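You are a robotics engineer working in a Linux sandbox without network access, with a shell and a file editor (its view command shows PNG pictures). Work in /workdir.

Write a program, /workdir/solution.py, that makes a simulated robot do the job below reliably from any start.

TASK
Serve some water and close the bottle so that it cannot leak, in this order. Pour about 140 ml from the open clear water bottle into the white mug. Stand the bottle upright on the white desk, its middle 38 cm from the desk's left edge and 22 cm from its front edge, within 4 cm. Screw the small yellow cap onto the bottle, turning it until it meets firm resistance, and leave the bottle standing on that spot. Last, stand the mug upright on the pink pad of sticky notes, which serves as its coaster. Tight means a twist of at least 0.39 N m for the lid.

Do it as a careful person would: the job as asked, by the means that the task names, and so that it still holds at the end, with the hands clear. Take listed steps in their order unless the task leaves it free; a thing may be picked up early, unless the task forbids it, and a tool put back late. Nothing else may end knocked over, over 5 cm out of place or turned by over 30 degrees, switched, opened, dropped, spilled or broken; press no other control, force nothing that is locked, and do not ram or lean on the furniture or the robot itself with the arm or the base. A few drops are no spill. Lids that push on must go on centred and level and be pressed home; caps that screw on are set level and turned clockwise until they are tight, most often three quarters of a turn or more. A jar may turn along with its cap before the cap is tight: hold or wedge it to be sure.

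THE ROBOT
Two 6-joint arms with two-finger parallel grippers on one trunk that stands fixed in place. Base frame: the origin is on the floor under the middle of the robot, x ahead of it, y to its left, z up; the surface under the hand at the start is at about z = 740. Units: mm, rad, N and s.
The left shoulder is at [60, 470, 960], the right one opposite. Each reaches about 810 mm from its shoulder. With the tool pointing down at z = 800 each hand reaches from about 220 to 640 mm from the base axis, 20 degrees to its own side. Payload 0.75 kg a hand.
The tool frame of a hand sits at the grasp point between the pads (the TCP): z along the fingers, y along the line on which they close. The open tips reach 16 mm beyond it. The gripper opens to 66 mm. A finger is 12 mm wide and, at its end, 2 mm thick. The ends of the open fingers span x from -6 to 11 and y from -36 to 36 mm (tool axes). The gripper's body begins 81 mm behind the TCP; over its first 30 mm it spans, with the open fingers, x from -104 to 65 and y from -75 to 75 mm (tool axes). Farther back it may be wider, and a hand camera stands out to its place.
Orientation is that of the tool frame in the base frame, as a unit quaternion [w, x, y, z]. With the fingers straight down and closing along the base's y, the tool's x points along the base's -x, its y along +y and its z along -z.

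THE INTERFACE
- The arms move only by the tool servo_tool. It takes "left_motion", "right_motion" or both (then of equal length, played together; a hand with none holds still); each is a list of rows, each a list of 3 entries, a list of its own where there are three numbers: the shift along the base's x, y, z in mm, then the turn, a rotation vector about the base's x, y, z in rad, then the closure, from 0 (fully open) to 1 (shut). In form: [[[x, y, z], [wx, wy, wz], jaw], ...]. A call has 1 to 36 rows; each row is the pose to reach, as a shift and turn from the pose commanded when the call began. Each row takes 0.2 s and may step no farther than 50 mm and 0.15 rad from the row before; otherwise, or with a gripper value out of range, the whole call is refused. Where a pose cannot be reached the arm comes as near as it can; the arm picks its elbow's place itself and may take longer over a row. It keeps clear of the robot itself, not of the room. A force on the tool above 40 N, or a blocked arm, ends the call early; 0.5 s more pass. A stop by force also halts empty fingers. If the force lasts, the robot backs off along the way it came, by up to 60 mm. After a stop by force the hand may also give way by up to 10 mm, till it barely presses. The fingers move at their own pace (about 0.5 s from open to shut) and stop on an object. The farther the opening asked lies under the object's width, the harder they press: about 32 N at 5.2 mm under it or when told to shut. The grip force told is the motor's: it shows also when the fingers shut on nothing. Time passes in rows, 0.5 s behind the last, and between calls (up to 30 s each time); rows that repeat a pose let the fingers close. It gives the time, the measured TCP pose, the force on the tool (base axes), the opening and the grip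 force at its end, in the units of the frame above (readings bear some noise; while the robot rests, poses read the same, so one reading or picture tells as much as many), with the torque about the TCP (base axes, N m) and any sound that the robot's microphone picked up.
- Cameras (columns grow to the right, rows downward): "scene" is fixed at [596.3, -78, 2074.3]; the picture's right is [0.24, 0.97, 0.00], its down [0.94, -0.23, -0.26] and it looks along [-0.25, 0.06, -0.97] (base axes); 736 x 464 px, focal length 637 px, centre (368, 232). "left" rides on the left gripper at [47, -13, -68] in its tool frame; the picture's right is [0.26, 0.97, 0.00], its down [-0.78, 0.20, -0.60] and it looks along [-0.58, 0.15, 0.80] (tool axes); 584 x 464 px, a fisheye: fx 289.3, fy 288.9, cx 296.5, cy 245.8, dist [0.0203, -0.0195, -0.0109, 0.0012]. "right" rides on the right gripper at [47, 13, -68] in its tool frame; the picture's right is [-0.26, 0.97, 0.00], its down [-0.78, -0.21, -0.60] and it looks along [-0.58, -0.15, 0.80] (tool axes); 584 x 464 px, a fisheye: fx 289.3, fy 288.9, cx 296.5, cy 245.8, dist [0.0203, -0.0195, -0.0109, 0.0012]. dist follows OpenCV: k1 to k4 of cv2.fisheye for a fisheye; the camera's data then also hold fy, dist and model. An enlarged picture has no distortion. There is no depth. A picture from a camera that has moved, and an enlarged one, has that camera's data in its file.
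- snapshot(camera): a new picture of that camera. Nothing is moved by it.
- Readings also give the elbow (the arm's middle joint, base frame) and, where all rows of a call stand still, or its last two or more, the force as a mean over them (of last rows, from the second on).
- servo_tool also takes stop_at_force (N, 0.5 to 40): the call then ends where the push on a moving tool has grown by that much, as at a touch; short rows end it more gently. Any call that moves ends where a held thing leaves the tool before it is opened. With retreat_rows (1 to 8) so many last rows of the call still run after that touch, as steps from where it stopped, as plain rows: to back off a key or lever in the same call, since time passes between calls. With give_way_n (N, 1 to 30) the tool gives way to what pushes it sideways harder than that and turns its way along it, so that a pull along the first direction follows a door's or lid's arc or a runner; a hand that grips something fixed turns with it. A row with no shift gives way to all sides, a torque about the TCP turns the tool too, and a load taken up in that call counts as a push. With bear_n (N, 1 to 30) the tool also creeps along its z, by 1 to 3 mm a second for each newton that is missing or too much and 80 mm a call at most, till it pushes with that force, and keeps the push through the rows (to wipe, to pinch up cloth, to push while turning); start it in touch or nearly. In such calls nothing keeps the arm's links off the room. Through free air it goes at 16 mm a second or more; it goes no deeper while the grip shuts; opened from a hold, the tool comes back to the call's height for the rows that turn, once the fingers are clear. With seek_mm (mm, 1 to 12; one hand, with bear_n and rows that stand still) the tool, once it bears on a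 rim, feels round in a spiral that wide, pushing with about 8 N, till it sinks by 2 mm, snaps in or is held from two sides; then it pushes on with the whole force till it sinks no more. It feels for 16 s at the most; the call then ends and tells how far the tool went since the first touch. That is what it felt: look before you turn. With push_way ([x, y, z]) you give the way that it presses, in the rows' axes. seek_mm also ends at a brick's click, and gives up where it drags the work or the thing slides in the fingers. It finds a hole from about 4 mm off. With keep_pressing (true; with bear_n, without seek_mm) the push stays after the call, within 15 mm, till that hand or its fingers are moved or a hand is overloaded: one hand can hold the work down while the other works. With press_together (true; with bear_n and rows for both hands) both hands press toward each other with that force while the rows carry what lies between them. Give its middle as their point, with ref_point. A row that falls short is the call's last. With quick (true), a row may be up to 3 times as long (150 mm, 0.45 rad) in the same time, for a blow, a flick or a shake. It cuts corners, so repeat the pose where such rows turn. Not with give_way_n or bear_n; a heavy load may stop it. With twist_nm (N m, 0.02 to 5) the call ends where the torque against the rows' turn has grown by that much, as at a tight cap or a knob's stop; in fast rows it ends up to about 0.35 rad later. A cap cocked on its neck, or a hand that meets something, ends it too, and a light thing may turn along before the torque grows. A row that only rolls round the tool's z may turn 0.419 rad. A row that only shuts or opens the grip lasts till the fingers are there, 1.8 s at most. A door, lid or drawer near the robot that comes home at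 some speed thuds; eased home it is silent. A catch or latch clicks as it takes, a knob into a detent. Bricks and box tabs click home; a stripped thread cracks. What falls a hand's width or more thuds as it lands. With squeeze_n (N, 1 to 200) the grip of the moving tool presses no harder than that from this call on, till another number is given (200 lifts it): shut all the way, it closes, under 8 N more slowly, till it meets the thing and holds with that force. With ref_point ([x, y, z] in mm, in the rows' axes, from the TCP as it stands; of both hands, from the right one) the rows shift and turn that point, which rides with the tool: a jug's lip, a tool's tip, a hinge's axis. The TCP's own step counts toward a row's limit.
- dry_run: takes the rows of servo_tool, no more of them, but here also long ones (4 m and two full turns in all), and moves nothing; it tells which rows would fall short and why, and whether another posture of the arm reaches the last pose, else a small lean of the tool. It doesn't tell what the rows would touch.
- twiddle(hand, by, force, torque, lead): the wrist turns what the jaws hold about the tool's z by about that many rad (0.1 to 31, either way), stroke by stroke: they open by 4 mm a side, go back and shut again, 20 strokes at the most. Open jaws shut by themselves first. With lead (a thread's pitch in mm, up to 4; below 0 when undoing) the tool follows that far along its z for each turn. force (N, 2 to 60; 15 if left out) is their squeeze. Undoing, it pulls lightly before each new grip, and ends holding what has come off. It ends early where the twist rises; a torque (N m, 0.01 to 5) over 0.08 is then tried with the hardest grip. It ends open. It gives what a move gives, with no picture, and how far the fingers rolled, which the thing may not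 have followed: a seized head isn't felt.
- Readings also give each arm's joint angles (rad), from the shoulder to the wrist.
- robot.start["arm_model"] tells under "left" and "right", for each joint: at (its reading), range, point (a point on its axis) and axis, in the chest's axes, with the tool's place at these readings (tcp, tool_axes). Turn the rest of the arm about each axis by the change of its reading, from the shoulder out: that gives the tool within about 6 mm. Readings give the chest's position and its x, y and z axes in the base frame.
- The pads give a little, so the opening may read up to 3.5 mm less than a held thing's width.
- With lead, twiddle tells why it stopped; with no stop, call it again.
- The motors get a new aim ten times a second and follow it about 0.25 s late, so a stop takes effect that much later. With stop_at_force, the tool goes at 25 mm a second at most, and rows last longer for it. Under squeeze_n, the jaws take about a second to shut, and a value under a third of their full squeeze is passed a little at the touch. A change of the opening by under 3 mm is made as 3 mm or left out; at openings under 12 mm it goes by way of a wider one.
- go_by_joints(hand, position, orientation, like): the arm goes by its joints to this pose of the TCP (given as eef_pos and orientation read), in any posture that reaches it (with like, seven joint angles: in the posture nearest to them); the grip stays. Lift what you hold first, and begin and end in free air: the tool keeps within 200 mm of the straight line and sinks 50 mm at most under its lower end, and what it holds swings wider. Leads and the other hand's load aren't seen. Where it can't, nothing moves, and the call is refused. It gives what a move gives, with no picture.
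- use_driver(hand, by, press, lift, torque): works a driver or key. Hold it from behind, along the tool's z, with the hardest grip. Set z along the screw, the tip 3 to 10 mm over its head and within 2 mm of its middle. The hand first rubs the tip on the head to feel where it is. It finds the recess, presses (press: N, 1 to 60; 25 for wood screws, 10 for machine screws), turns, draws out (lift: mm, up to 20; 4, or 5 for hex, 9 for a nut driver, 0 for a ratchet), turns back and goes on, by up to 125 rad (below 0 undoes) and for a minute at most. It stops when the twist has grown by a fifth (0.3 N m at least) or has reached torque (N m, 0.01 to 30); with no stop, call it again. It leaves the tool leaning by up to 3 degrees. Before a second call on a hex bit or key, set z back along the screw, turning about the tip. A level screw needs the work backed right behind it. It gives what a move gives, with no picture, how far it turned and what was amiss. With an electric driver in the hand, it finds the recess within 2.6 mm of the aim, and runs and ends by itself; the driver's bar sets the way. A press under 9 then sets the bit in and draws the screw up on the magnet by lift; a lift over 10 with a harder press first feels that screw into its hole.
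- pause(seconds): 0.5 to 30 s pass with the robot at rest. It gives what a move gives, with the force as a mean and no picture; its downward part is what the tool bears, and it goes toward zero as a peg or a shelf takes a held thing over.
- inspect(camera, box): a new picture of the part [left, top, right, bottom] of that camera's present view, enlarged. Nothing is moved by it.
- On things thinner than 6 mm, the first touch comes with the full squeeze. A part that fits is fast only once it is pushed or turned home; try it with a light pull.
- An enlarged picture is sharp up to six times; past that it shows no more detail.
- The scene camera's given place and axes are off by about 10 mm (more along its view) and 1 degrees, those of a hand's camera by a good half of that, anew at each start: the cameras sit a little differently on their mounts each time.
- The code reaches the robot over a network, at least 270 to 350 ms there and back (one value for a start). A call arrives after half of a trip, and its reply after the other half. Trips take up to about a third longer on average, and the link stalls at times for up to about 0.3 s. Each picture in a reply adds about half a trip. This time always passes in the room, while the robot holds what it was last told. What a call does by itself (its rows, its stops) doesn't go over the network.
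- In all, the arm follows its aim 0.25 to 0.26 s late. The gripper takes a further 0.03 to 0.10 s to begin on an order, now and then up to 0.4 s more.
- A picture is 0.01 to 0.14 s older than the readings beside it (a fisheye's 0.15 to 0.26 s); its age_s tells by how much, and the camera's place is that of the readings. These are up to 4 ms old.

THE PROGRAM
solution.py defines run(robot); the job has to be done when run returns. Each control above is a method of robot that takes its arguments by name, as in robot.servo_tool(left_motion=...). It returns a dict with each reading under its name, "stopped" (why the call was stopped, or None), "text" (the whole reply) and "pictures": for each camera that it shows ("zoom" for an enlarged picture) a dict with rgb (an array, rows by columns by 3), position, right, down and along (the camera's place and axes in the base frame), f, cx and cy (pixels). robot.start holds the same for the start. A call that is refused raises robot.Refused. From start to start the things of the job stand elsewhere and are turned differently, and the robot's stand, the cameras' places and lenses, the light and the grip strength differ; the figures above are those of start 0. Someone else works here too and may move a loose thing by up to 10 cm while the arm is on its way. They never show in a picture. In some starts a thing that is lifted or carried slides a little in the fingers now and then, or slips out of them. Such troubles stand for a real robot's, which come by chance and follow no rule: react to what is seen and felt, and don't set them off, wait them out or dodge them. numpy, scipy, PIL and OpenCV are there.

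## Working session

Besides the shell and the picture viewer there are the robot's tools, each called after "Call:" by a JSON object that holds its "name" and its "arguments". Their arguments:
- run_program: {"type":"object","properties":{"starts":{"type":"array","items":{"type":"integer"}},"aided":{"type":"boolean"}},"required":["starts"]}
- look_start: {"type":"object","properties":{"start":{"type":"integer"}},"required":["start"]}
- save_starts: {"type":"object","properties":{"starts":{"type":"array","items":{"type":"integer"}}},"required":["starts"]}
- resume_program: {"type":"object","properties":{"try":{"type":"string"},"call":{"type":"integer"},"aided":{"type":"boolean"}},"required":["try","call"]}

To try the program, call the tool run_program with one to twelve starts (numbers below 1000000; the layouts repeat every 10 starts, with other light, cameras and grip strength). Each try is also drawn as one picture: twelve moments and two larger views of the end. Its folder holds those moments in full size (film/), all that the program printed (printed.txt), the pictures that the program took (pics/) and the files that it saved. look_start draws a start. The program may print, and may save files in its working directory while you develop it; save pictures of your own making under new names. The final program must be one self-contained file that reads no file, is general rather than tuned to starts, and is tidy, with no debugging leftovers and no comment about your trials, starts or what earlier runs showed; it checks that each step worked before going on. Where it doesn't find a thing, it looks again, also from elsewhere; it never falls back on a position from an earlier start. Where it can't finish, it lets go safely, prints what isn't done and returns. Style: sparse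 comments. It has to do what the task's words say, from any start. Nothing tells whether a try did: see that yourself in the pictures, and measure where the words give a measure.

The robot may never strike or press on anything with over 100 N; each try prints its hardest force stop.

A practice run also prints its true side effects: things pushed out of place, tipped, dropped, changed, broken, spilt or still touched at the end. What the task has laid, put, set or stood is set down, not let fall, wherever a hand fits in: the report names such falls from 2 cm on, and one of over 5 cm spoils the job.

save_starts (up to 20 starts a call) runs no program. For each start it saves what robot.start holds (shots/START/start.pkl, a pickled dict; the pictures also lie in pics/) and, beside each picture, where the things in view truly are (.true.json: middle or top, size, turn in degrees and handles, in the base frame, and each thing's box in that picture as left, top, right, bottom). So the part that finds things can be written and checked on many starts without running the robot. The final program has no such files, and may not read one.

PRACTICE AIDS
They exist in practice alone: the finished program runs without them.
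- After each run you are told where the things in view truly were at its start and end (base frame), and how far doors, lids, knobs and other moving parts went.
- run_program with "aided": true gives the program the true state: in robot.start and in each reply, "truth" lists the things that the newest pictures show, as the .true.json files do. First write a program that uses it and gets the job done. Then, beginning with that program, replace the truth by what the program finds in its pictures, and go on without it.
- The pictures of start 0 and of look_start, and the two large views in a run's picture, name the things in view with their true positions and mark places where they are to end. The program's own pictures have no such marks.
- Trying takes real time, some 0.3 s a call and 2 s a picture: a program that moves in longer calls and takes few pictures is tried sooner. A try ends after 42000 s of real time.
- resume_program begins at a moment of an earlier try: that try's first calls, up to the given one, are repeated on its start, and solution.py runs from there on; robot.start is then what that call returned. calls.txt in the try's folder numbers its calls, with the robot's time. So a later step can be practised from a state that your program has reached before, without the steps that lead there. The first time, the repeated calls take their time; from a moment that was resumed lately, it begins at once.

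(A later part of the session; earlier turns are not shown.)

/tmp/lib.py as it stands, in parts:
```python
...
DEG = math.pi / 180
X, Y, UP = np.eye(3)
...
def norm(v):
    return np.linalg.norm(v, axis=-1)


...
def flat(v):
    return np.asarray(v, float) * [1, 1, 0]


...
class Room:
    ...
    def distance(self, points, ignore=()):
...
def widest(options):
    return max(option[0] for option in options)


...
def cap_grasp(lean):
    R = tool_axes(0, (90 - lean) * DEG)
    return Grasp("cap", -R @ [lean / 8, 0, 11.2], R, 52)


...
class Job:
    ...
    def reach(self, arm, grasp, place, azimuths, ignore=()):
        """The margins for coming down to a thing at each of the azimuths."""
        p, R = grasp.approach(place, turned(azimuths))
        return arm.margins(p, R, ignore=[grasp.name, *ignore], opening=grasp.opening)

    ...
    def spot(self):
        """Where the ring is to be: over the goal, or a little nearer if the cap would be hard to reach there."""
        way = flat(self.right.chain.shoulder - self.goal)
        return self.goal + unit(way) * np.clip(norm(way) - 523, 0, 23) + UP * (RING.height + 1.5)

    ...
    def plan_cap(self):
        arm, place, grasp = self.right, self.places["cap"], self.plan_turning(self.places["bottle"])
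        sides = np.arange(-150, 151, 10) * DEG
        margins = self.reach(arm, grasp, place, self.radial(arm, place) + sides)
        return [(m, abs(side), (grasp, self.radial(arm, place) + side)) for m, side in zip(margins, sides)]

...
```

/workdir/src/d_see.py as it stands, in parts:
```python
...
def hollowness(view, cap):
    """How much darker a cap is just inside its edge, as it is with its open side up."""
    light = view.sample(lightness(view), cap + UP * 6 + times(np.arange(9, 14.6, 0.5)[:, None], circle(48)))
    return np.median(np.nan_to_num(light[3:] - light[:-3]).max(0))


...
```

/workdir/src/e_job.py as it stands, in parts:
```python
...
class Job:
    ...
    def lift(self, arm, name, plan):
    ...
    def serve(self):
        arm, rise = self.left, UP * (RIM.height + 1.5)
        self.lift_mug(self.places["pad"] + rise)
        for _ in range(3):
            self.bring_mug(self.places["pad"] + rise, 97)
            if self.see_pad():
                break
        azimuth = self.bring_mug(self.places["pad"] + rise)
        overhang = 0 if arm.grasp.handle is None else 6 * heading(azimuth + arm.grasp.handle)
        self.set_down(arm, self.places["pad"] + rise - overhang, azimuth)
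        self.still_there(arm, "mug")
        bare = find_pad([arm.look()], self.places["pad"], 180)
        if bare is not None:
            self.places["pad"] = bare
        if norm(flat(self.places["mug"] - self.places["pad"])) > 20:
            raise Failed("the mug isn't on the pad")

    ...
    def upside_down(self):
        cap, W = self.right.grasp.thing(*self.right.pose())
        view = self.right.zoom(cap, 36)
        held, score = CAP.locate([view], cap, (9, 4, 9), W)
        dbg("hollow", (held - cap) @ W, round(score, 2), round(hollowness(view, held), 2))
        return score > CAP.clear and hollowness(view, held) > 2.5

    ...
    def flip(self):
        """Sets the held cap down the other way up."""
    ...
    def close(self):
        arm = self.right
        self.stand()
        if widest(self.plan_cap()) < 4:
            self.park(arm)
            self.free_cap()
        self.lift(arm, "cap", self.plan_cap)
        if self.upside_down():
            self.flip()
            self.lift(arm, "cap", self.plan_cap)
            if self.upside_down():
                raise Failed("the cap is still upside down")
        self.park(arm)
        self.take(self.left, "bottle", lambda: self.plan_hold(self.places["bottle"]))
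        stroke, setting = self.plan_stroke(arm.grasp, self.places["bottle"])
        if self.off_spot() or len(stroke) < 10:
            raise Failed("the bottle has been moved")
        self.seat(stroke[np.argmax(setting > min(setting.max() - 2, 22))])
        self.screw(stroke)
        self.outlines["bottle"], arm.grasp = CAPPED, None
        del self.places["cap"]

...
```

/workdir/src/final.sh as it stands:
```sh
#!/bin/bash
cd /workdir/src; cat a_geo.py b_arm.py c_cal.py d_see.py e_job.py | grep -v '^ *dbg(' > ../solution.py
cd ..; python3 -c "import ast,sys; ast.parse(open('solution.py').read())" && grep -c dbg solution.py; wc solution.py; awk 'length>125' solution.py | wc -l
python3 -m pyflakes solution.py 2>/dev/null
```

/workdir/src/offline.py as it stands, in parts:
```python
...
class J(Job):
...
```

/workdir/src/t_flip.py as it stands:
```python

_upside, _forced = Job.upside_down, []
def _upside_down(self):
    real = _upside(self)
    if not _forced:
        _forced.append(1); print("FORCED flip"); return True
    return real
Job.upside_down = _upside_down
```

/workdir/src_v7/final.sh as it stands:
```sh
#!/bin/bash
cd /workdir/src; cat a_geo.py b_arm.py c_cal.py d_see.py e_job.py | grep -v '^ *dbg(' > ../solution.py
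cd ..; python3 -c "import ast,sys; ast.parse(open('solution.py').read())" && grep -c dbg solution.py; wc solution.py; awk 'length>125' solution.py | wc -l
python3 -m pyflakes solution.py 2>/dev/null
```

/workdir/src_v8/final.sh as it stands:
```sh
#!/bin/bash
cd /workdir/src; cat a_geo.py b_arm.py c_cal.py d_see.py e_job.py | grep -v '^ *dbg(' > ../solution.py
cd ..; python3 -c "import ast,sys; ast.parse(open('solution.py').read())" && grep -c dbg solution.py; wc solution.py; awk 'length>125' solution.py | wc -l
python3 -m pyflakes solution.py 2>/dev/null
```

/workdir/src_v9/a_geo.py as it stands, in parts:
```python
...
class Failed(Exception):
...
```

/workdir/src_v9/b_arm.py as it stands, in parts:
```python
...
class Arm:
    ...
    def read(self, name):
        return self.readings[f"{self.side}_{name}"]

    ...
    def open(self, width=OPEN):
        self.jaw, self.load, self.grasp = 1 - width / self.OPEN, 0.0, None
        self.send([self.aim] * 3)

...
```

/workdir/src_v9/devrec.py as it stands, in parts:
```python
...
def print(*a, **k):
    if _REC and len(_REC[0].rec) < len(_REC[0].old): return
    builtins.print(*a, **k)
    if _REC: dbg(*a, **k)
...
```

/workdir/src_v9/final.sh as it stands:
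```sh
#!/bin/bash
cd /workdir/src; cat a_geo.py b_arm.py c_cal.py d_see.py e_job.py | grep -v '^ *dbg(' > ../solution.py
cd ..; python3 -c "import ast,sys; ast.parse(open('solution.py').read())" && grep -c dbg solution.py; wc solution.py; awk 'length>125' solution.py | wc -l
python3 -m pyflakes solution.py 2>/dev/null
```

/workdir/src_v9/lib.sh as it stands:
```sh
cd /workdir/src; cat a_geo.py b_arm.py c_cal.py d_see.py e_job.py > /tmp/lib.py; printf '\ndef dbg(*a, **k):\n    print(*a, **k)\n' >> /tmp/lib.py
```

```bash
cd /workdir/src; python3 - <<'E'
s=open('d_see.py').read()
s=s.replace('np.arange(9, 14.6, 0.5)','np.arange(6, 13.1, 0.5)')
open('d_see.py','w').write(s)
s=open('e_job.py').read()
s=s.replace('hollowness(view, held) > 2.5','hollowness(view, held) > 0.9')
old='''        self.lift(arm, "cap", self.plan_cap)
        if self.upside_down():
            self.flip()
            self.lift(arm, "cap", self.plan_cap)
            if self.upside_down():
                raise Failed("the cap is still upside down")
'''
new='''        for _ in range(3):
            self.lift(arm, "cap", self.plan_cap)
            if not self.upside_down():
                break
            self.flip()
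        else:
            raise Failed("the cap is still upside down")
'''
assert old in s
s=s.replace(old,new)
open('e_job.py','w').write(s)
E
sh lib.sh; cd ..; src/mk.sh "a_geo.py b_arm.py c_cal.py d_see.py e_job.py devrec.py t_dev.py t_flip.py"; wc solution.py
```

```text
 1643  9620 80671 solution.py
```

Call:
{"name": "run_program", "arguments": {"starts": [284,282,283,285,286,287,289], "aided": true}}

```text
start 284: the program ran to its end; ended at 636 s after 300 calls; force stops 0; side effects: none; picture: runs/048_start284/film.png
truly, at the start (base frame, mm): water bottle middle [606.0, -20.0, 846.0], turned 177.0 degrees; mug middle [388.0, 100.0, 787.0], turned -126.0 degrees; white desk top top [580.0, -500.0, 740.0], turned -90.0 degrees; sticky notes middle [330.0, 268.0, 745.0], turned 102.0 degrees; bag of terminals middle [397.0, -586.0, 787.0], turned -90.0 degrees; clear zip bag middle [377.0, -792.0, 749.0], its own corners [[275.0, -718.0, 744.0], [263.0, -837.0, 741.0], [468.0, -881.0, 740.0], [479.0, -764.0, 779.0]], 74% lying open; stiff cable offcut middle [320.0, -975.0, 769.0], turned -90.0 degrees; right alt key middle [633.0, -684.0, 764.0], slid to -0.0 (shut 0.0, open 3.0); right fn key middle [634.0, -706.0, 764.0], slid to -0.0 (shut 0.0, open 3.0); menu key middle [634.0, -728.0, 764.0], slid to -0.0 (shut 0.0, open 3.0); right ctrl key middle [634.0, -751.0, 764.0], slid to -0.0 (shut 0.0, open 3.0); space key middle [632.0, -617.0, 764.0], slid to -0.0 (shut 0.0, open 3.0); left arrow key middle [635.0, -777.0, 764.0], slid to -0.0 (shut 0.0, open 3.0); dot key middle [651.0, -685.0, 764.0], slid to -0.0 (shut 0.0, open 3.0); slash key middle [652.0, -703.0, 764.0], slid to -0.0 (shut 0.0, open 3.0); down arrow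 key middle [635.0, -795.0, 764.0], slid to -0.0 (shut 0.0, open 3.0)
truly, at the end (base frame, mm): water bottle middle [406.0, -48.0, 846.0], turned 167.0 degrees; mug middle [322.0, 261.0, 797.0], turned -138.0 degrees; white desk top top [580.0, -500.0, 740.0], turned -90.0 degrees; sticky notes middle [330.0, 268.0, 745.0], turned 103.0 degrees; wax heater lid middle [346.0, -244.0, 847.0], turned -90.0 degrees; heater dial middle [312.0, -332.0, 786.0], turned to 0.0 degrees (shut 0.0, open 240.0); bag of terminals middle [397.0, -586.0, 787.0], turned -90.0 degrees; wax heater middle [346.0, -244.0, 783.0], turned -90.0 degrees; lid middle [406.0, -48.0, 950.0], turned 121.0 degrees; wax heater cord middle [431.0, -258.0, 747.0]; wax heater plug middle [507.0, -247.0, 760.0], turned -72.0 degrees
truly, parts that move: right alt key slides from 0 (shut) to 3 (open) mm: -0 at the start, -0 to -0 on the way, -0 at the end; right fn key slides from 0 (shut) to 3 (open) mm: -0 at the start, -0 to -0 on the way, -0 at the end; menu key slides from 0 (shut) to 3 (open) mm: -0 at the start, -0 to -0 on the way, -0 at the end; right ctrl key slides from 0 (shut) to 3 (open) mm: -0 at the start, -0 to -0 on the way, -0 at the end; space key slides from 0 (shut) to 3 (open) mm: -0 at the start, -0 to -0 on the way, -0 at the end; left arrow key slides from 0 (shut) to 3 (open) mm: -0 at the start, -0 to -0 on the way, -0 at the end; dot key slides from 0 (shut) to 3 (open) mm: -0 at the start, -0 to -0 on the way, -0 at the end; slash key slides from 0 (shut) to 3 (open) mm: -0 at the start, -0 to -0 on the way, -0 at the end
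The mug holds about 144 ml.
FORCED flip
The cap resists with 0.59 N m after 270 degrees.
Done.

start 282: the program ran to its end; ended at 672 s after 328 calls; force stops 0; side effects: none; picture: runs/048_start282/film.png
truly, at the start (base frame, mm): water bottle middle [581.0, -142.0, 846.0], turned 94.0 degrees; mug middle [359.0, -26.0, 787.0], turned 159.0 degrees; white desk top top [580.0, -600.0, 740.0], turned -90.0 degrees; sticky notes middle [398.0, 156.0, 745.0], turned 32.0 degrees; wax heater lid middle [346.0, -344.0, 847.0], turned -90.0 degrees; wax heater middle [346.0, -344.0, 783.0], turned -90.0 degrees; lid middle [300.0, -190.0, 746.0], turned -90.0 degrees; wax heater cord middle [431.0, -358.0, 747.0]; heater dial middle [312.0, -432.0, 786.0], turned to 0.0 degrees (shut 0.0, open 240.0); wax heater plug middle [506.0, -347.0, 760.0], turned -72.0 degrees; mouse middle [608.0, -276.0, 761.0], turned -82.0 degrees; round mouse mat middle [575.0, -323.0, 741.0], turned -90.0 degrees; screw middle [528.0, 5.0, 742.0], turned -83.0 degrees; mouse cord middle [630.0, -236.0, 752.0]; silver striped mouse middle [615.0, -353.0, 761.0], turned -76.0 degrees
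truly, at the end (base frame, mm): water bottle middle [415.0, -124.0, 846.0], turned 79.0 degrees; mug middle [390.0, 165.0, 797.0], turned 136.0 degrees; white desk top top [580.0, -600.0, 740.0], turned -90.0 degrees; sticky notes middle [398.0, 156.0, 745.0], turned 32.0 degrees; wax heater lid middle [346.0, -344.0, 847.0], turned -90.0 degrees; heater dial middle [312.0, -432.0, 786.0], turned to 0.0 degrees (shut 0.0, open 240.0); lid middle [415.0, -124.0, 950.0], turned 136.0 degrees; wax heater middle [346.0, -344.0, 783.0], turned -90.0 degrees; wax heater cord middle [431.0, -358.0, 747.0]; wax heater plug middle [506.0, -347.0, 760.0], turned -72.0 degrees; bag of terminals middle [397.0, -686.0, 787.0], turned -90.0 degrees
truly, parts that move: heater dial turns from 0 (shut) to 240 (open) degrees: 0 at the start, 0 to 0 on the way, 0 at the end; carton flap turns from 0 (shut) to 170 (open) degrees: 26.9 at the start, 26.9 to 26.9 on the way, 26.9 at the end
The mug holds about 144 ml.
FORCED flip
The cap resists with 0.65 N m after 267 degrees.
Done.

start 283: the program ran to its end; ended at 589 s after 283 calls; force stops 0; side effects: none; picture: runs/048_start283/film.png
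truly, at the start (base frame, mm): water bottle middle [596.0, -137.0, 846.0], turned -10.0 degrees; mug middle [346.0, 20.0, 787.0], turned -109.0 degrees; white desk top top [580.0, -600.0, 740.0], turned -90.0 degrees; sticky notes middle [448.0, 153.0, 745.0], turned 92.0 degrees; wax heater lid middle [346.0, -344.0, 847.0], turned -90.0 degrees; wax heater middle [346.0, -344.0, 783.0], turned -90.0 degrees; lid middle [300.0, -190.0, 746.0], turned -90.0 degrees; heater dial middle [312.0, -432.0, 786.0], turned to 0.0 degrees (shut 0.0, open 240.0); wax heater cord middle [431.0, -358.0, 747.0]; wax heater plug middle [506.0, -347.0, 760.0], turned -72.0 degrees; mouse middle [608.0, -276.0, 761.0], turned -82.0 degrees; round mouse mat middle [575.0, -323.0, 741.0], turned -90.0 degrees; mouse cord middle [630.0, -236.0, 752.0]; silver striped mouse middle [615.0, -353.0, 761.0], turned -76.0 degrees
truly, at the end (base frame, mm): water bottle middle [422.0, -131.0, 846.0], turned 4.0 degrees; mug middle [452.0, 144.0, 797.0], turned -45.0 degrees; white desk top top [580.0, -600.0, 740.0], turned -90.0 degrees; sticky notes middle [448.0, 153.0, 745.0], turned 92.0 degrees; wax heater lid middle [346.0, -344.0, 847.0], turned -90.0 degrees; heater dial middle [312.0, -432.0, 786.0], turned to 0.0 degrees (shut 0.0, open 240.0); lid middle [422.0, -131.0, 950.0], turned 148.0 degrees; wax heater middle [346.0, -344.0, 783.0], turned -90.0 degrees; wax heater cord middle [431.0, -358.0, 747.0]; wax heater plug middle [506.0, -347.0, 760.0], turned -72.0 degrees; bag of terminals middle [397.0, -686.0, 787.0], turned -90.0 degrees
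truly, parts that move: heater dial turns from 0 (shut) to 240 (open) degrees: 0 at the start, 0 to 0 on the way, 0 at the end; carton flap turns from 0 (shut) to 170 (open) degrees: 26.9 at the start, 26.9 to 26.9 on the way, 26.9 at the end
The mug holds about 144 ml.
FORCED flip
The cap resists with 0.59 N m after 262 degrees.
Done.

start 285: the program ran to its end; ended at 635 s after 303 calls; force stops 0; side effects: none; picture: runs/048_start285/film.png
truly, at the start (base frame, mm): water bottle middle [582.0, -73.0, 846.0], turned -170.0 degrees; mug middle [396.0, 21.0, 787.0], turned -11.0 degrees; white desk top top [580.0, -550.0, 740.0], turned -90.0 degrees; sticky notes middle [416.0, 201.0, 745.0], turned -176.0 degrees; wax heater lid middle [346.0, -294.0, 847.0], turned -90.0 degrees; wax heater middle [346.0, -294.0, 783.0], turned -90.0 degrees; heater dial middle [312.0, -382.0, 786.0], turned to 0.0 degrees (shut 0.0, open 240.0); lid middle [300.0, -140.0, 746.0], turned -90.0 degrees; wax heater cord middle [431.0, -308.0, 747.0]; wax heater plug middle [507.0, -297.0, 760.0], turned -72.0 degrees; round mouse mat middle [575.0, -273.0, 741.0], turned -90.0 degrees; mouse middle [608.0, -226.0, 761.0], turned -82.0 degrees; silver striped mouse middle [615.0, -303.0, 761.0], turned -76.0 degrees; mouse cord middle [630.0, -186.0, 752.0]
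truly, at the end (base frame, mm): water bottle middle [420.0, -82.0, 846.0], turned -170.0 degrees; mug middle [428.0, 200.0, 797.0], turned -4.0 degrees; white desk top top [580.0, -550.0, 740.0], turned -90.0 degrees; sticky notes middle [416.0, 201.0, 745.0], turned -176.0 degrees; wax heater lid middle [346.0, -294.0, 847.0], turned -90.0 degrees; heater dial middle [312.0, -382.0, 786.0], turned to 0.0 degrees (shut 0.0, open 240.0); wax heater middle [346.0, -294.0, 783.0], turned -90.0 degrees; lid middle [420.0, -82.0, 950.0], turned 137.0 degrees; bag of terminals middle [397.0, -636.0, 787.0], turned -90.0 degrees; wax heater cord middle [431.0, -308.0, 747.0]; wax heater plug middle [507.0, -297.0, 760.0], turned -72.0 degrees
truly, parts that move: heater dial turns from 0 (shut) to 240 (open) degrees: 0 at the start, 0 to 0 on the way, 0 at the end; carton flap turns from 0 (shut) to 170 (open) degrees: 26.9 at the start, 26.9 to 26.9 on the way, 26.9 at the end
The mug holds about 135 ml.
FORCED flip
The cap resists with 0.58 N m after 265 degrees.
Done.

start 286: the program ran to its end; ended at 478 s after 240 calls; force stops 0; side effects: none; picture: runs/048_start286/film.png
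truly, at the start (base frame, mm): water bottle middle [503.0, -165.0, 846.0], turned -2.0 degrees; mug middle [284.0, -34.0, 787.0], turned 166.0 degrees; white desk top top [580.0, -600.0, 740.0], turned -90.0 degrees; sticky notes middle [337.0, 152.0, 745.0], turned -45.0 degrees; wax heater lid middle [346.0, -344.0, 847.0], turned -90.0 degrees; lid middle [300.0, -190.0, 746.0], turned -90.0 degrees; wax heater middle [346.0, -344.0, 783.0], turned -90.0 degrees; heater dial middle [312.0, -432.0, 786.0], turned to 0.0 degrees (shut 0.0, open 240.0); wax heater cord middle [431.0, -358.0, 747.0]; wax heater plug middle [507.0, -347.0, 760.0], turned -72.0 degrees
truly, at the end (base frame, mm): water bottle middle [420.0, -121.0, 846.0], turned 4.0 degrees; mug middle [328.0, 148.0, 797.0], turned -145.0 degrees; white desk top top [580.0, -600.0, 740.0], turned -90.0 degrees; sticky notes middle [337.0, 152.0, 745.0], turned -45.0 degrees; wax heater lid middle [346.0, -344.0, 847.0], turned -90.0 degrees; heater dial middle [312.0, -432.0, 786.0], turned to 0.0 degrees (shut 0.0, open 240.0); wax heater middle [346.0, -344.0, 783.0], turned -90.0 degrees; lid middle [420.0, -121.0, 950.0], turned 127.0 degrees; wax heater cord middle [431.0, -358.0, 747.0]; wax heater plug middle [507.0, -347.0, 760.0], turned -72.0 degrees; bag of terminals middle [397.0, -686.0, 787.0], turned -90.0 degrees
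truly, parts that move: heater dial turns from 0 (shut) to 240 (open) degrees: 0 at the start, 0 to 0 on the way, 0 at the end; carton flap turns from 0 (shut) to 170 (open) degrees: 26.9 at the start, 26.9 to 26.9 on the way, 26.9 at the end
The mug holds about 142 ml.
FORCED flip
Trouble while closing the bottle: there is no room for the cap
The cap resists with 0.64 N m after 281 degrees.
Done.

start 287: the program ran to its end; ended at 653 s after 302 calls; force stops 0; side effects: none; picture: runs/048_start287/film.png
truly, at the start (base frame, mm): water bottle middle [561.0, -19.0, 846.0], turned 86.0 degrees; mug middle [332.0, 101.0, 787.0], turned -97.0 degrees; white desk top top [580.0, -550.0, 740.0], turned -90.0 degrees; sticky notes middle [498.0, 224.0, 745.0], turned -134.0 degrees; bag of terminals middle [397.0, -636.0, 787.0], turned -90.0 degrees; clear zip bag middle [377.0, -842.0, 749.0], its own corners [[275.0, -768.0, 744.0], [263.0, -887.0, 741.0], [468.0, -931.0, 740.0], [479.0, -814.0, 779.0]], 74% lying open; stiff cable offcut middle [320.0, -1025.0, 769.0], turned -90.0 degrees; right alt key middle [633.0, -734.0, 764.0], slid to -0.0 (shut 0.0, open 3.0); space key middle [632.0, -667.0, 764.0], slid to -0.0 (shut 0.0, open 3.0); right fn key middle [634.0, -756.0, 764.0], slid to -0.0 (shut 0.0, open 3.0); menu key middle [634.0, -778.0, 764.0], slid to -0.0 (shut 0.0, open 3.0); heater dial middle [312.0, -382.0, 786.0], turned to 0.0 degrees (shut 0.0, open 240.0); right ctrl key middle [634.0, -801.0, 764.0], slid to -0.0 (shut 0.0, open 3.0); alt key middle [631.0, -599.0, 764.0], slid to -0.0 (shut 0.0, open 3.0); m key middle [651.0, -698.0, 764.0], slid to -0.0 (shut 0.0, open 3.0); comma key middle [651.0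, -717.0, 764.0], slid to -0.0 (shut 0.0, open 3.0)
truly, at the end (base frame, mm): water bottle middle [410.0, -79.0, 846.0], turned 46.0 degrees; mug middle [489.0, 216.0, 797.0], turned -119.0 degrees; white desk top top [580.0, -550.0, 740.0], turned -90.0 degrees; sticky notes middle [498.0, 224.0, 745.0], turned -134.0 degrees; wax heater lid middle [346.0, -294.0, 847.0], turned -90.0 degrees; heater dial middle [312.0, -382.0, 786.0], turned to 0.0 degrees (shut 0.0, open 240.0); wax heater middle [346.0, -294.0, 783.0], turned -90.0 degrees; lid middle [410.0, -79.0, 950.0], turned 159.0 degrees; bag of terminals middle [397.0, -636.0, 787.0], turned -90.0 degrees; wax heater cord middle [431.0, -308.0, 747.0]; wax heater plug middle [506.0, -297.0, 760.0], turned -72.0 degrees
truly, parts that move: right alt key slides from 0 (shut) to 3 (open) mm: -0 at the start, -0 to -0 on the way, -0 at the end; space key slides from 0 (shut) to 3 (open) mm: -0 at the start, -0 to -0 on the way, -0 at the end; right fn key slides from 0 (shut) to 3 (open) mm: -0 at the start, -0 to -0 on the way, -0 at the end; menu key slides from 0 (shut) to 3 (open) mm: -0 at the start, -0 to -0 on the way, -0 at the end; heater dial turns from 0 (shut) to 240 (open) degrees: 0 at the start, 0 to 0 on the way, 0 at the end; right ctrl key slides from 0 (shut) to 3 (open) mm: -0 at the start, -0 to -0 on the way, -0 at the end; alt key slides from 0 (shut) to 3 (open) mm: -0 at the start, -0 to -0 on the way, -0 at the end; m key slides from 0 (shut) to 3 (open) mm: -0 at the start, -0 to -0 on the way, -0 at the end
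The mug holds about 140 ml.
FORCED flip
The cap resists with 0.58 N m after 262 degrees.
Done.

start 289: the program ran to its end; ended at 675 s after 331 calls; force stops 0; side effects: none; picture: runs/048_start289/film.png
truly, at the start (base frame, mm): water bottle middle [624.0, -82.0, 846.0], turned -151.0 degrees; mug middle [553.0, 161.0, 787.0], turned 31.0 degrees; white desk top top [630.0, -550.0, 740.0], turned -90.0 degrees; sticky notes middle [367.0, 155.0, 745.0], turned -21.0 degrees; bag of terminals middle [447.0, -636.0, 787.0], turned -90.0 degrees; clear zip bag middle [427.0, -842.0, 749.0], its own corners [[325.0, -768.0, 744.0], [313.0, -887.0, 741.0], [518.0, -931.0, 740.0], [529.0, -814.0, 779.0]], 74% lying open; stiff cable offcut middle [370.0, -1025.0, 769.0], turned -90.0 degrees; heater dial middle [362.0, -382.0, 786.0], turned to 0.0 degrees (shut 0.0, open 240.0); lid middle [350.0, -140.0, 746.0], turned -90.0 degrees; scooter handlebar middle [-36.0, -772.0, 791.0], turned to 0.1 degrees (shut 0.0, open -66.0)
truly, at the end (base frame, mm): water bottle middle [460.0, -100.0, 846.0], turned -174.0 degrees; mug middle [372.0, 173.0, 797.0], turned 47.0 degrees; white desk top top [630.0, -550.0, 740.0], turned -90.0 degrees; sticky notes middle [367.0, 155.0, 745.0], turned -21.0 degrees; wax heater lid middle [396.0, -294.0, 847.0], turned -90.0 degrees; heater dial middle [362.0, -382.0, 786.0], turned to 0.0 degrees (shut 0.0, open 240.0); wax heater middle [396.0, -294.0, 783.0], turned -90.0 degrees; lid middle [460.0, -100.0, 950.0], turned 146.0 degrees; bag of terminals middle [447.0, -636.0, 787.0], turned -90.0 degrees; wax heater cord middle [481.0, -308.0, 747.0]
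truly, parts that move: heater dial turns from 0 (shut) to 240 (open) degrees: 0 at the start, 0 to 0 on the way, 0 at the end; scooter handlebar turns from 0 (shut) to -66 (open) degrees: 0.1 at the start, 0.1 to 0.1 on the way, 0.1 at the end; carton flap turns from 0 (shut) to 170 (open) degrees: 26.9 at the start, 26.9 to 26.9 on the way, 26.9 at the end
The mug holds about 140 ml.
FORCED flip
The cap resists with 0.58 N m after 272 degrees.
Done.
```

```bash
cd /workdir; for s in 284 282 283 285 286 287 289; do echo == $s; grep -a 'hollow\|pass \|FORCED\|Trouble\|seated\|pressed\|felt' runs/048_start$s/dbg.txt; done; grep -a 'took\|^.\{0,6\}mug\|goal' runs/048_start286/dbg.txt
```

```text
== 284
[143] hollow [0.72 0.44 0.12] 0.75 0.25
[143] FORCED flip
[150] pass [-1.06  1.18  2.38] 0.82 [0.5  0.87 0.  ] [-0.87  0.5   0.  ] 35.0
[179] hollow [-0.24  0.4   1.48] 0.85 1.71
[186] pass [-2.13 -0.96  2.13] 0.8 [0.5  0.87 0.  ] [-0.87  0.5   0.  ] 35.0
[215] hollow [-0.56  1.16  0.8 ] 0.8 0.43
[235] pressed [ 0.82 -0.09 -0.51] [16.9, 19.6, 3.8]
== 282
[172] hollow [-0.56  0.84  0.56] 0.81 0.32
[172] FORCED flip
[179] pass [0.33 1.45 2.61] 0.83 [0.16 0.93 0.34] [-0.98  0.17  0.  ] 35.0
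[210] hollow [-1.   0.6  1.6] 0.85 1.61
[217] pass [-0.81 -0.71  2.28] 0.81 [0.16 0.93 0.34] [-0.98  0.17  0.  ] 35.0
[248] hollow [ 0.36  1.24 -0.2 ] 0.84 0.29
[268] pressed [-0.4   0.39 -0.75] [11.4, 10.3, 17.4]
== 283
[138] hollow [-0.4   1.    1.24] 0.79 0.3
[138] FORCED flip
[145] pass [-2.13 -0.2   3.85] 0.82 [0.34 0.94 0.  ] [-0.94  0.34  0.  ] 35.0
[173] hollow [-0.24  0.4   1.08] 0.77 2.23
[180] pass [-2.94 -1.27  3.6 ] 0.82 [0.34 0.94 0.  ] [-0.94  0.34  0.  ] 35.0
[208] hollow [0.   0.84 0.  ] 0.79 0.38
[225] pressed [ 0.33  0.05 -0.73] [1.2, 2.0, 10.2]
== 285
[144] hollow [-0.6   0.36 -3.56] 0.8 0.29
[144] FORCED flip
[151] pass [-4.6  -0.33  3.27] 0.83 [0.34 0.94 0.  ] [-0.94  0.34  0.  ] 35.0
[181] hollow [-0.6  0.6  0.2] 0.8 1.82
[188] pass [-5.32 -1.97  0.96] 0.81 [0.34 0.94 0.  ] [-0.94  0.34  0.  ] 35.0
[222] hollow [ 1.6   1.   -1.44] 0.8 0.29
[244] pressed [ 0.1  -2.01 -1.35] [19.6, 21.4, 5.4]
== 286
[139] hollow [-0.8  -0.    2.04] 0.8 0.25
[139] FORCED flip
[140] Trouble while closing the bottle: there is no room for the cap
[162] hollow [0.44 0.56 0.88] 0.8 0.25
[181] pressed [-0.05 -1.04 -0.65] [9.3, 8.0, 14.7]
== 287
[144] hollow [0.36 1.56 0.24] 0.81 0.18
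[144] FORCED flip
[151] pass [-1.76  0.71  7.5 ] 0.84 [0.16 0.93 0.34] [-0.98  0.17  0.  ] 35.0
[181] hollow [-1.    0.84  2.  ] 0.77 2.31
[188] pass [-1.11 -0.35  3.97] 0.82 [0.16 0.93 0.34] [-0.98  0.17  0.  ] 35.0
[223] hollow [0.36 1.8  0.2 ] 0.76 0.23
[241] pressed [-0.16 -1.06  7.1 ] [18.6, 18.4, 10.0]
[242] seated? [ 0.12 -0.59 -1.  ] 0.78 2.8280791703464274
[243] felt [-0.47 -0.32  0.91] None
== 289
[162] hollow [-1.6  1.   2. ] 0.81 0.11
[162] FORCED flip
[169] pass [-0.74  1.01 -4.3 ] 0.8 [0.5  0.87 0.  ] [-0.87  0.5   0.  ] 35.0
[198] hollow [-2.68  1.24  2.36] 0.82 1.66
[205] pass [-1.11 -3.43  2.19] 0.82 [0.5  0.87 0.  ] [-0.87  0.5   0.  ] 35.0
[234] hollow [-0.92  0.84 -3.24] 0.82 0.21
[254] pressed [0.33 1.12 8.25] [21.4, 16.5, 11.9]
[255] seated? [-0.09 -0.32 -0.8 ] 0.9 4.119278484933943
[256] felt [ 0.07 -1.34  1.47] stopped in row 2 (right hand): it sank and bears again, or is held from two sides; the commanded pose is now the measured one
[42] mug [307.09 -37.76 834.73] 0.55
[42] pad [344.   152.   748.39] goal [ 425.79 -130.09  738.39]
[51] took bottle 55.8 [ 0.65 -0.19 -0.08] 4.1414706425938626 -0.25881904510252074
[137] took cap 30.1 [-0.28 -0.3  -1.21] 68.7722260786537 -1.0
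[160] took cap 29.8 [-0.36 -0.75 -1.43] 68.78796882414454 -1.0
[174] took bottle 55.2 [-1.1  -1.24 -0.04] -93.43329459693722 -0.25881904510252074
[214] took mug 5.9 [ 0.02 -0.98 -0.52] -80.0 -0.9659258262890683
```

```bash
cd /workdir/src; cat > /tmp/d6.py <<'E'
import sys; sys.path.insert(0,'/workdir/src')
from offline import *
for s in (6,2):
    j=J(s); j.places['bottle']=j.spot()
    if s==6: j.places['mug']=np.array([307,-38,834.7])
    az=np.arange(-180,180,5)*DEG; g=cap_grasp(28)
    print('     ',' '.join(f'{y:7d}' for y in range(230,-130,-35)))
    for x in range(50,-200,-35):
        row=[]
        for y in range(230,-130,-35):
            c=j.places['cap']=flat(j.goal)+[x,y,746.5]
            free=j.room.distance(flat(c)[None]+UP*748,['cap'])[0]>50 and norm(flat(c-j.spot()))>90
            row.append(f'{j.reach(j.left,g,c,az).max():3.0f}/{widest(j.plan_cap()):3.0f}' if free else '   -   ')
        print(f'{x:5d}',' '.join(row))
E
python3 /tmp/d6.py
```

```text
          230     195     160     125      90      55      20     -15     -50     -85    -120
   50  35/-117  35/-90  33/-63  27/-37  16/-12    -       -       -       -    -103/  8    -   
   15  30/-98  34/-70  35/-42  26/-15   5/  1    -       -       -       -       -       -   
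  -20    -     28/-51  35/-22  24/  6   9/  1    -       -       -       -       -       -   
  -55    -       -       -       -       -       -       -       -       -       -       -   
  -90    -       -       -       -       -       -       -     -1/  0 -28/  6    -       -   
 -125    -       -       -       -       -       -       -     -1/ 14  -8/ 15 -29/ -2    -   
 -160    -     29/  5    -       -       -       -       -     -0/  8  -0/ 10 -28/  6    -   
 -195    -       -       -       -       -       -       -       -       -       -       -   
          230     195     160     125      90      55      20     -15     -50     -85    -120
   50    -     32/-90  18/-63   5/-37  -2/-12    -       -       -       -       -       -   
   15    -       -       -       -       -       -       -       -       -       -       -   
  -20    -       -       -       -       -       -       -       -       -       -       -   
  -55    -       -       -       -       -       -       -       -       -       -       -   
  -90    -     33/-17    -       -       -       -      2/  3  -1/  0 -28/  9    -       -   
 -125  35/-34  35/ -3    -       -       -     -2/  5  -1/ 12   5/ 18  -8/ 22 -29/  5    -   
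 -160  35/-22  30/  8   9/  8    -     -5/ 10 -13/  7  -2/  9   8/  9  -0/ 10 -28/  8    -   
 -195    -       -       -       -       -       -       -       -       -       -       -   
```

```bash
cd /workdir; mkdir -p src_v10; cp src/*.py src/*.sh src_v10/; sh src/final.sh; awk 'length>120' solution.py; grep -n 'dbg\|truth\|open(' solution.py | grep -v 'arm.open\|self.open\|left.open\|empty.open\|def open'; diff src_v8/final_19of20.py solution.py; md5sum solution.py; cp solution.py src_v10/final_a.py
```

```text
0
 1568  9209 76541 solution.py
0
755a756,761
> def hollowness(view, cap):
>     """How much darker a cap is just inside its edge, as it is with its open side up."""
>     light = view.sample(lightness(view), cap + UP * 6 + times(np.arange(6, 13.1, 0.5)[:, None], circle(48)))
>     return np.median(np.nan_to_num(light[3:] - light[:-3]).max(0))
> 
> 
1319a1326,1375
>     def upside_down(self):
>         cap, W = self.right.grasp.thing(*self.right.pose())
>         view = self.right.zoom(cap, 36)
>         held, score = CAP.locate([view], cap, (9, 4, 9), W)
>         return score > CAP.clear and hollowness(view, held) > 0.9
> 
>     def hand_over(self, grasp):
>         """Passes the cap to the left hand, which takes it from the other side and across the right one's fingers."""
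>         left, right, cap = self.left, self.right, np.array([330, 0, self.room.desk + 340])
>         W = tool_axes(*choices(np.arange(50, 131, 10), (-20, 0, 20), np.arange(-180, 180, 20)) * DEG)
>         p, R = right.grasp.approach(cap, W @ rot(unit(X + Y), math.pi))
>         margins = np.minimum(right.margins(p, R, ignore=["other arm"]),
>                              left.margins(*grasp.approach(cap, W), ignore=["other arm"]))
>         W, p, R = best(zip(margins, np.abs(W[:, 2, 1]) * 5, zip(W, p[:, -1], R[:, -1])), "to pass the cap")
>         right.travel(p, R)
>         left.open(grasp.opening)
>         cap = right.grasp.thing(*right.pose())[0]
>         far, near = list(zip(*grasp.approach(cap, W)))[:2]
>         left.travel(*far)
>         left.follow([near])
>         cap, score = CAP.locate([left.zoom(cap, 45)], cap, (14, 14, 14), W)
>         if score < CAP.clear:
>             raise Failed("the cap can't be seen in the other hand")
>         left.follow([grasp.tool(cap, W)], step=10)
>         left.trim(grasp.tool(cap, W)[0], within=1.2)
>         if left.shut(PICKS["cap"][0]) > PICKS["cap"][1]:
>             left.grasp = grasp
>         empty = right if left.grasp else left
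>         empty.open(grasp.opening)
>         self.back_out(empty, grasp)
>         self.park(empty)
>         if empty is left:
>             raise Failed("the left hand missed the cap")
> 
>     def flip(self):
>         """Sets the held cap down the other way up."""
>         arm, grasp, azimuths = self.left, cap_grasp(28), np.arange(-180, 180, 5) * DEG
> 
>         def plan():
>             return [(m, 0, a) for m, a in zip(self.reach(arm, grasp, self.places["cap"], azimuths), azimuths)]
> 
>         self.park(self.right)
>         place = self.places["cap"] = self.better_place("cap", (-125, 20), self.plan_cap, plan)
>         azimuth = best(plan(), "to set the cap down")
>         self.hand_over(grasp)
>         arm.travel(*grasp.tool(place + UP * 62, turned(azimuth)))
>         self.check_hold(arm)
>         self.set_down(arm, place, azimuth)
>         self.park(arm)
> 
1335a1392,1403
>     def seated(self):
>         """Whether the cap is down on the neck. If the hand is too high for that, it may have slid down to it."""
>         arm, level = self.right, self.places["bottle"][2] + SEATED + 3.3
>         self.check_hold(arm)
>         cap, W = arm.grasp.thing(*arm.pose())
>         if cap[2] > level:
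>             held, score = CAP.locate([arm.zoom(cap, 36)], cap - UP * 4, (0, 1.5, 7), W)
>             if score > CAP.clear and held[2] < cap[2] - 1.5:
>                 arm.grasp.offset -= (held - cap) @ W
>                 cap = held
>         return cap[2] <= level
> 
1351a1420
>             self.check_hold(arm)
1353c1422
<                 if arm.pose()[0][2] > over(3.3)[0][2]:
---
>                 if not self.seated():
1357c1426
<         if arm.pose()[0][2] > over(3.3)[0][2]:
---
>         if not self.seated():
1420c1489,1495
<         self.lift(arm, "cap", self.plan_cap)
---
>         for _ in range(3):
>             self.lift(arm, "cap", self.plan_cap)
>             if not self.upside_down():
>                 break
>             self.flip()
>         else:
>             raise Failed("the cap is still upside down")
8024f0ec707d5286a482036176e31ba8  solution.py
```

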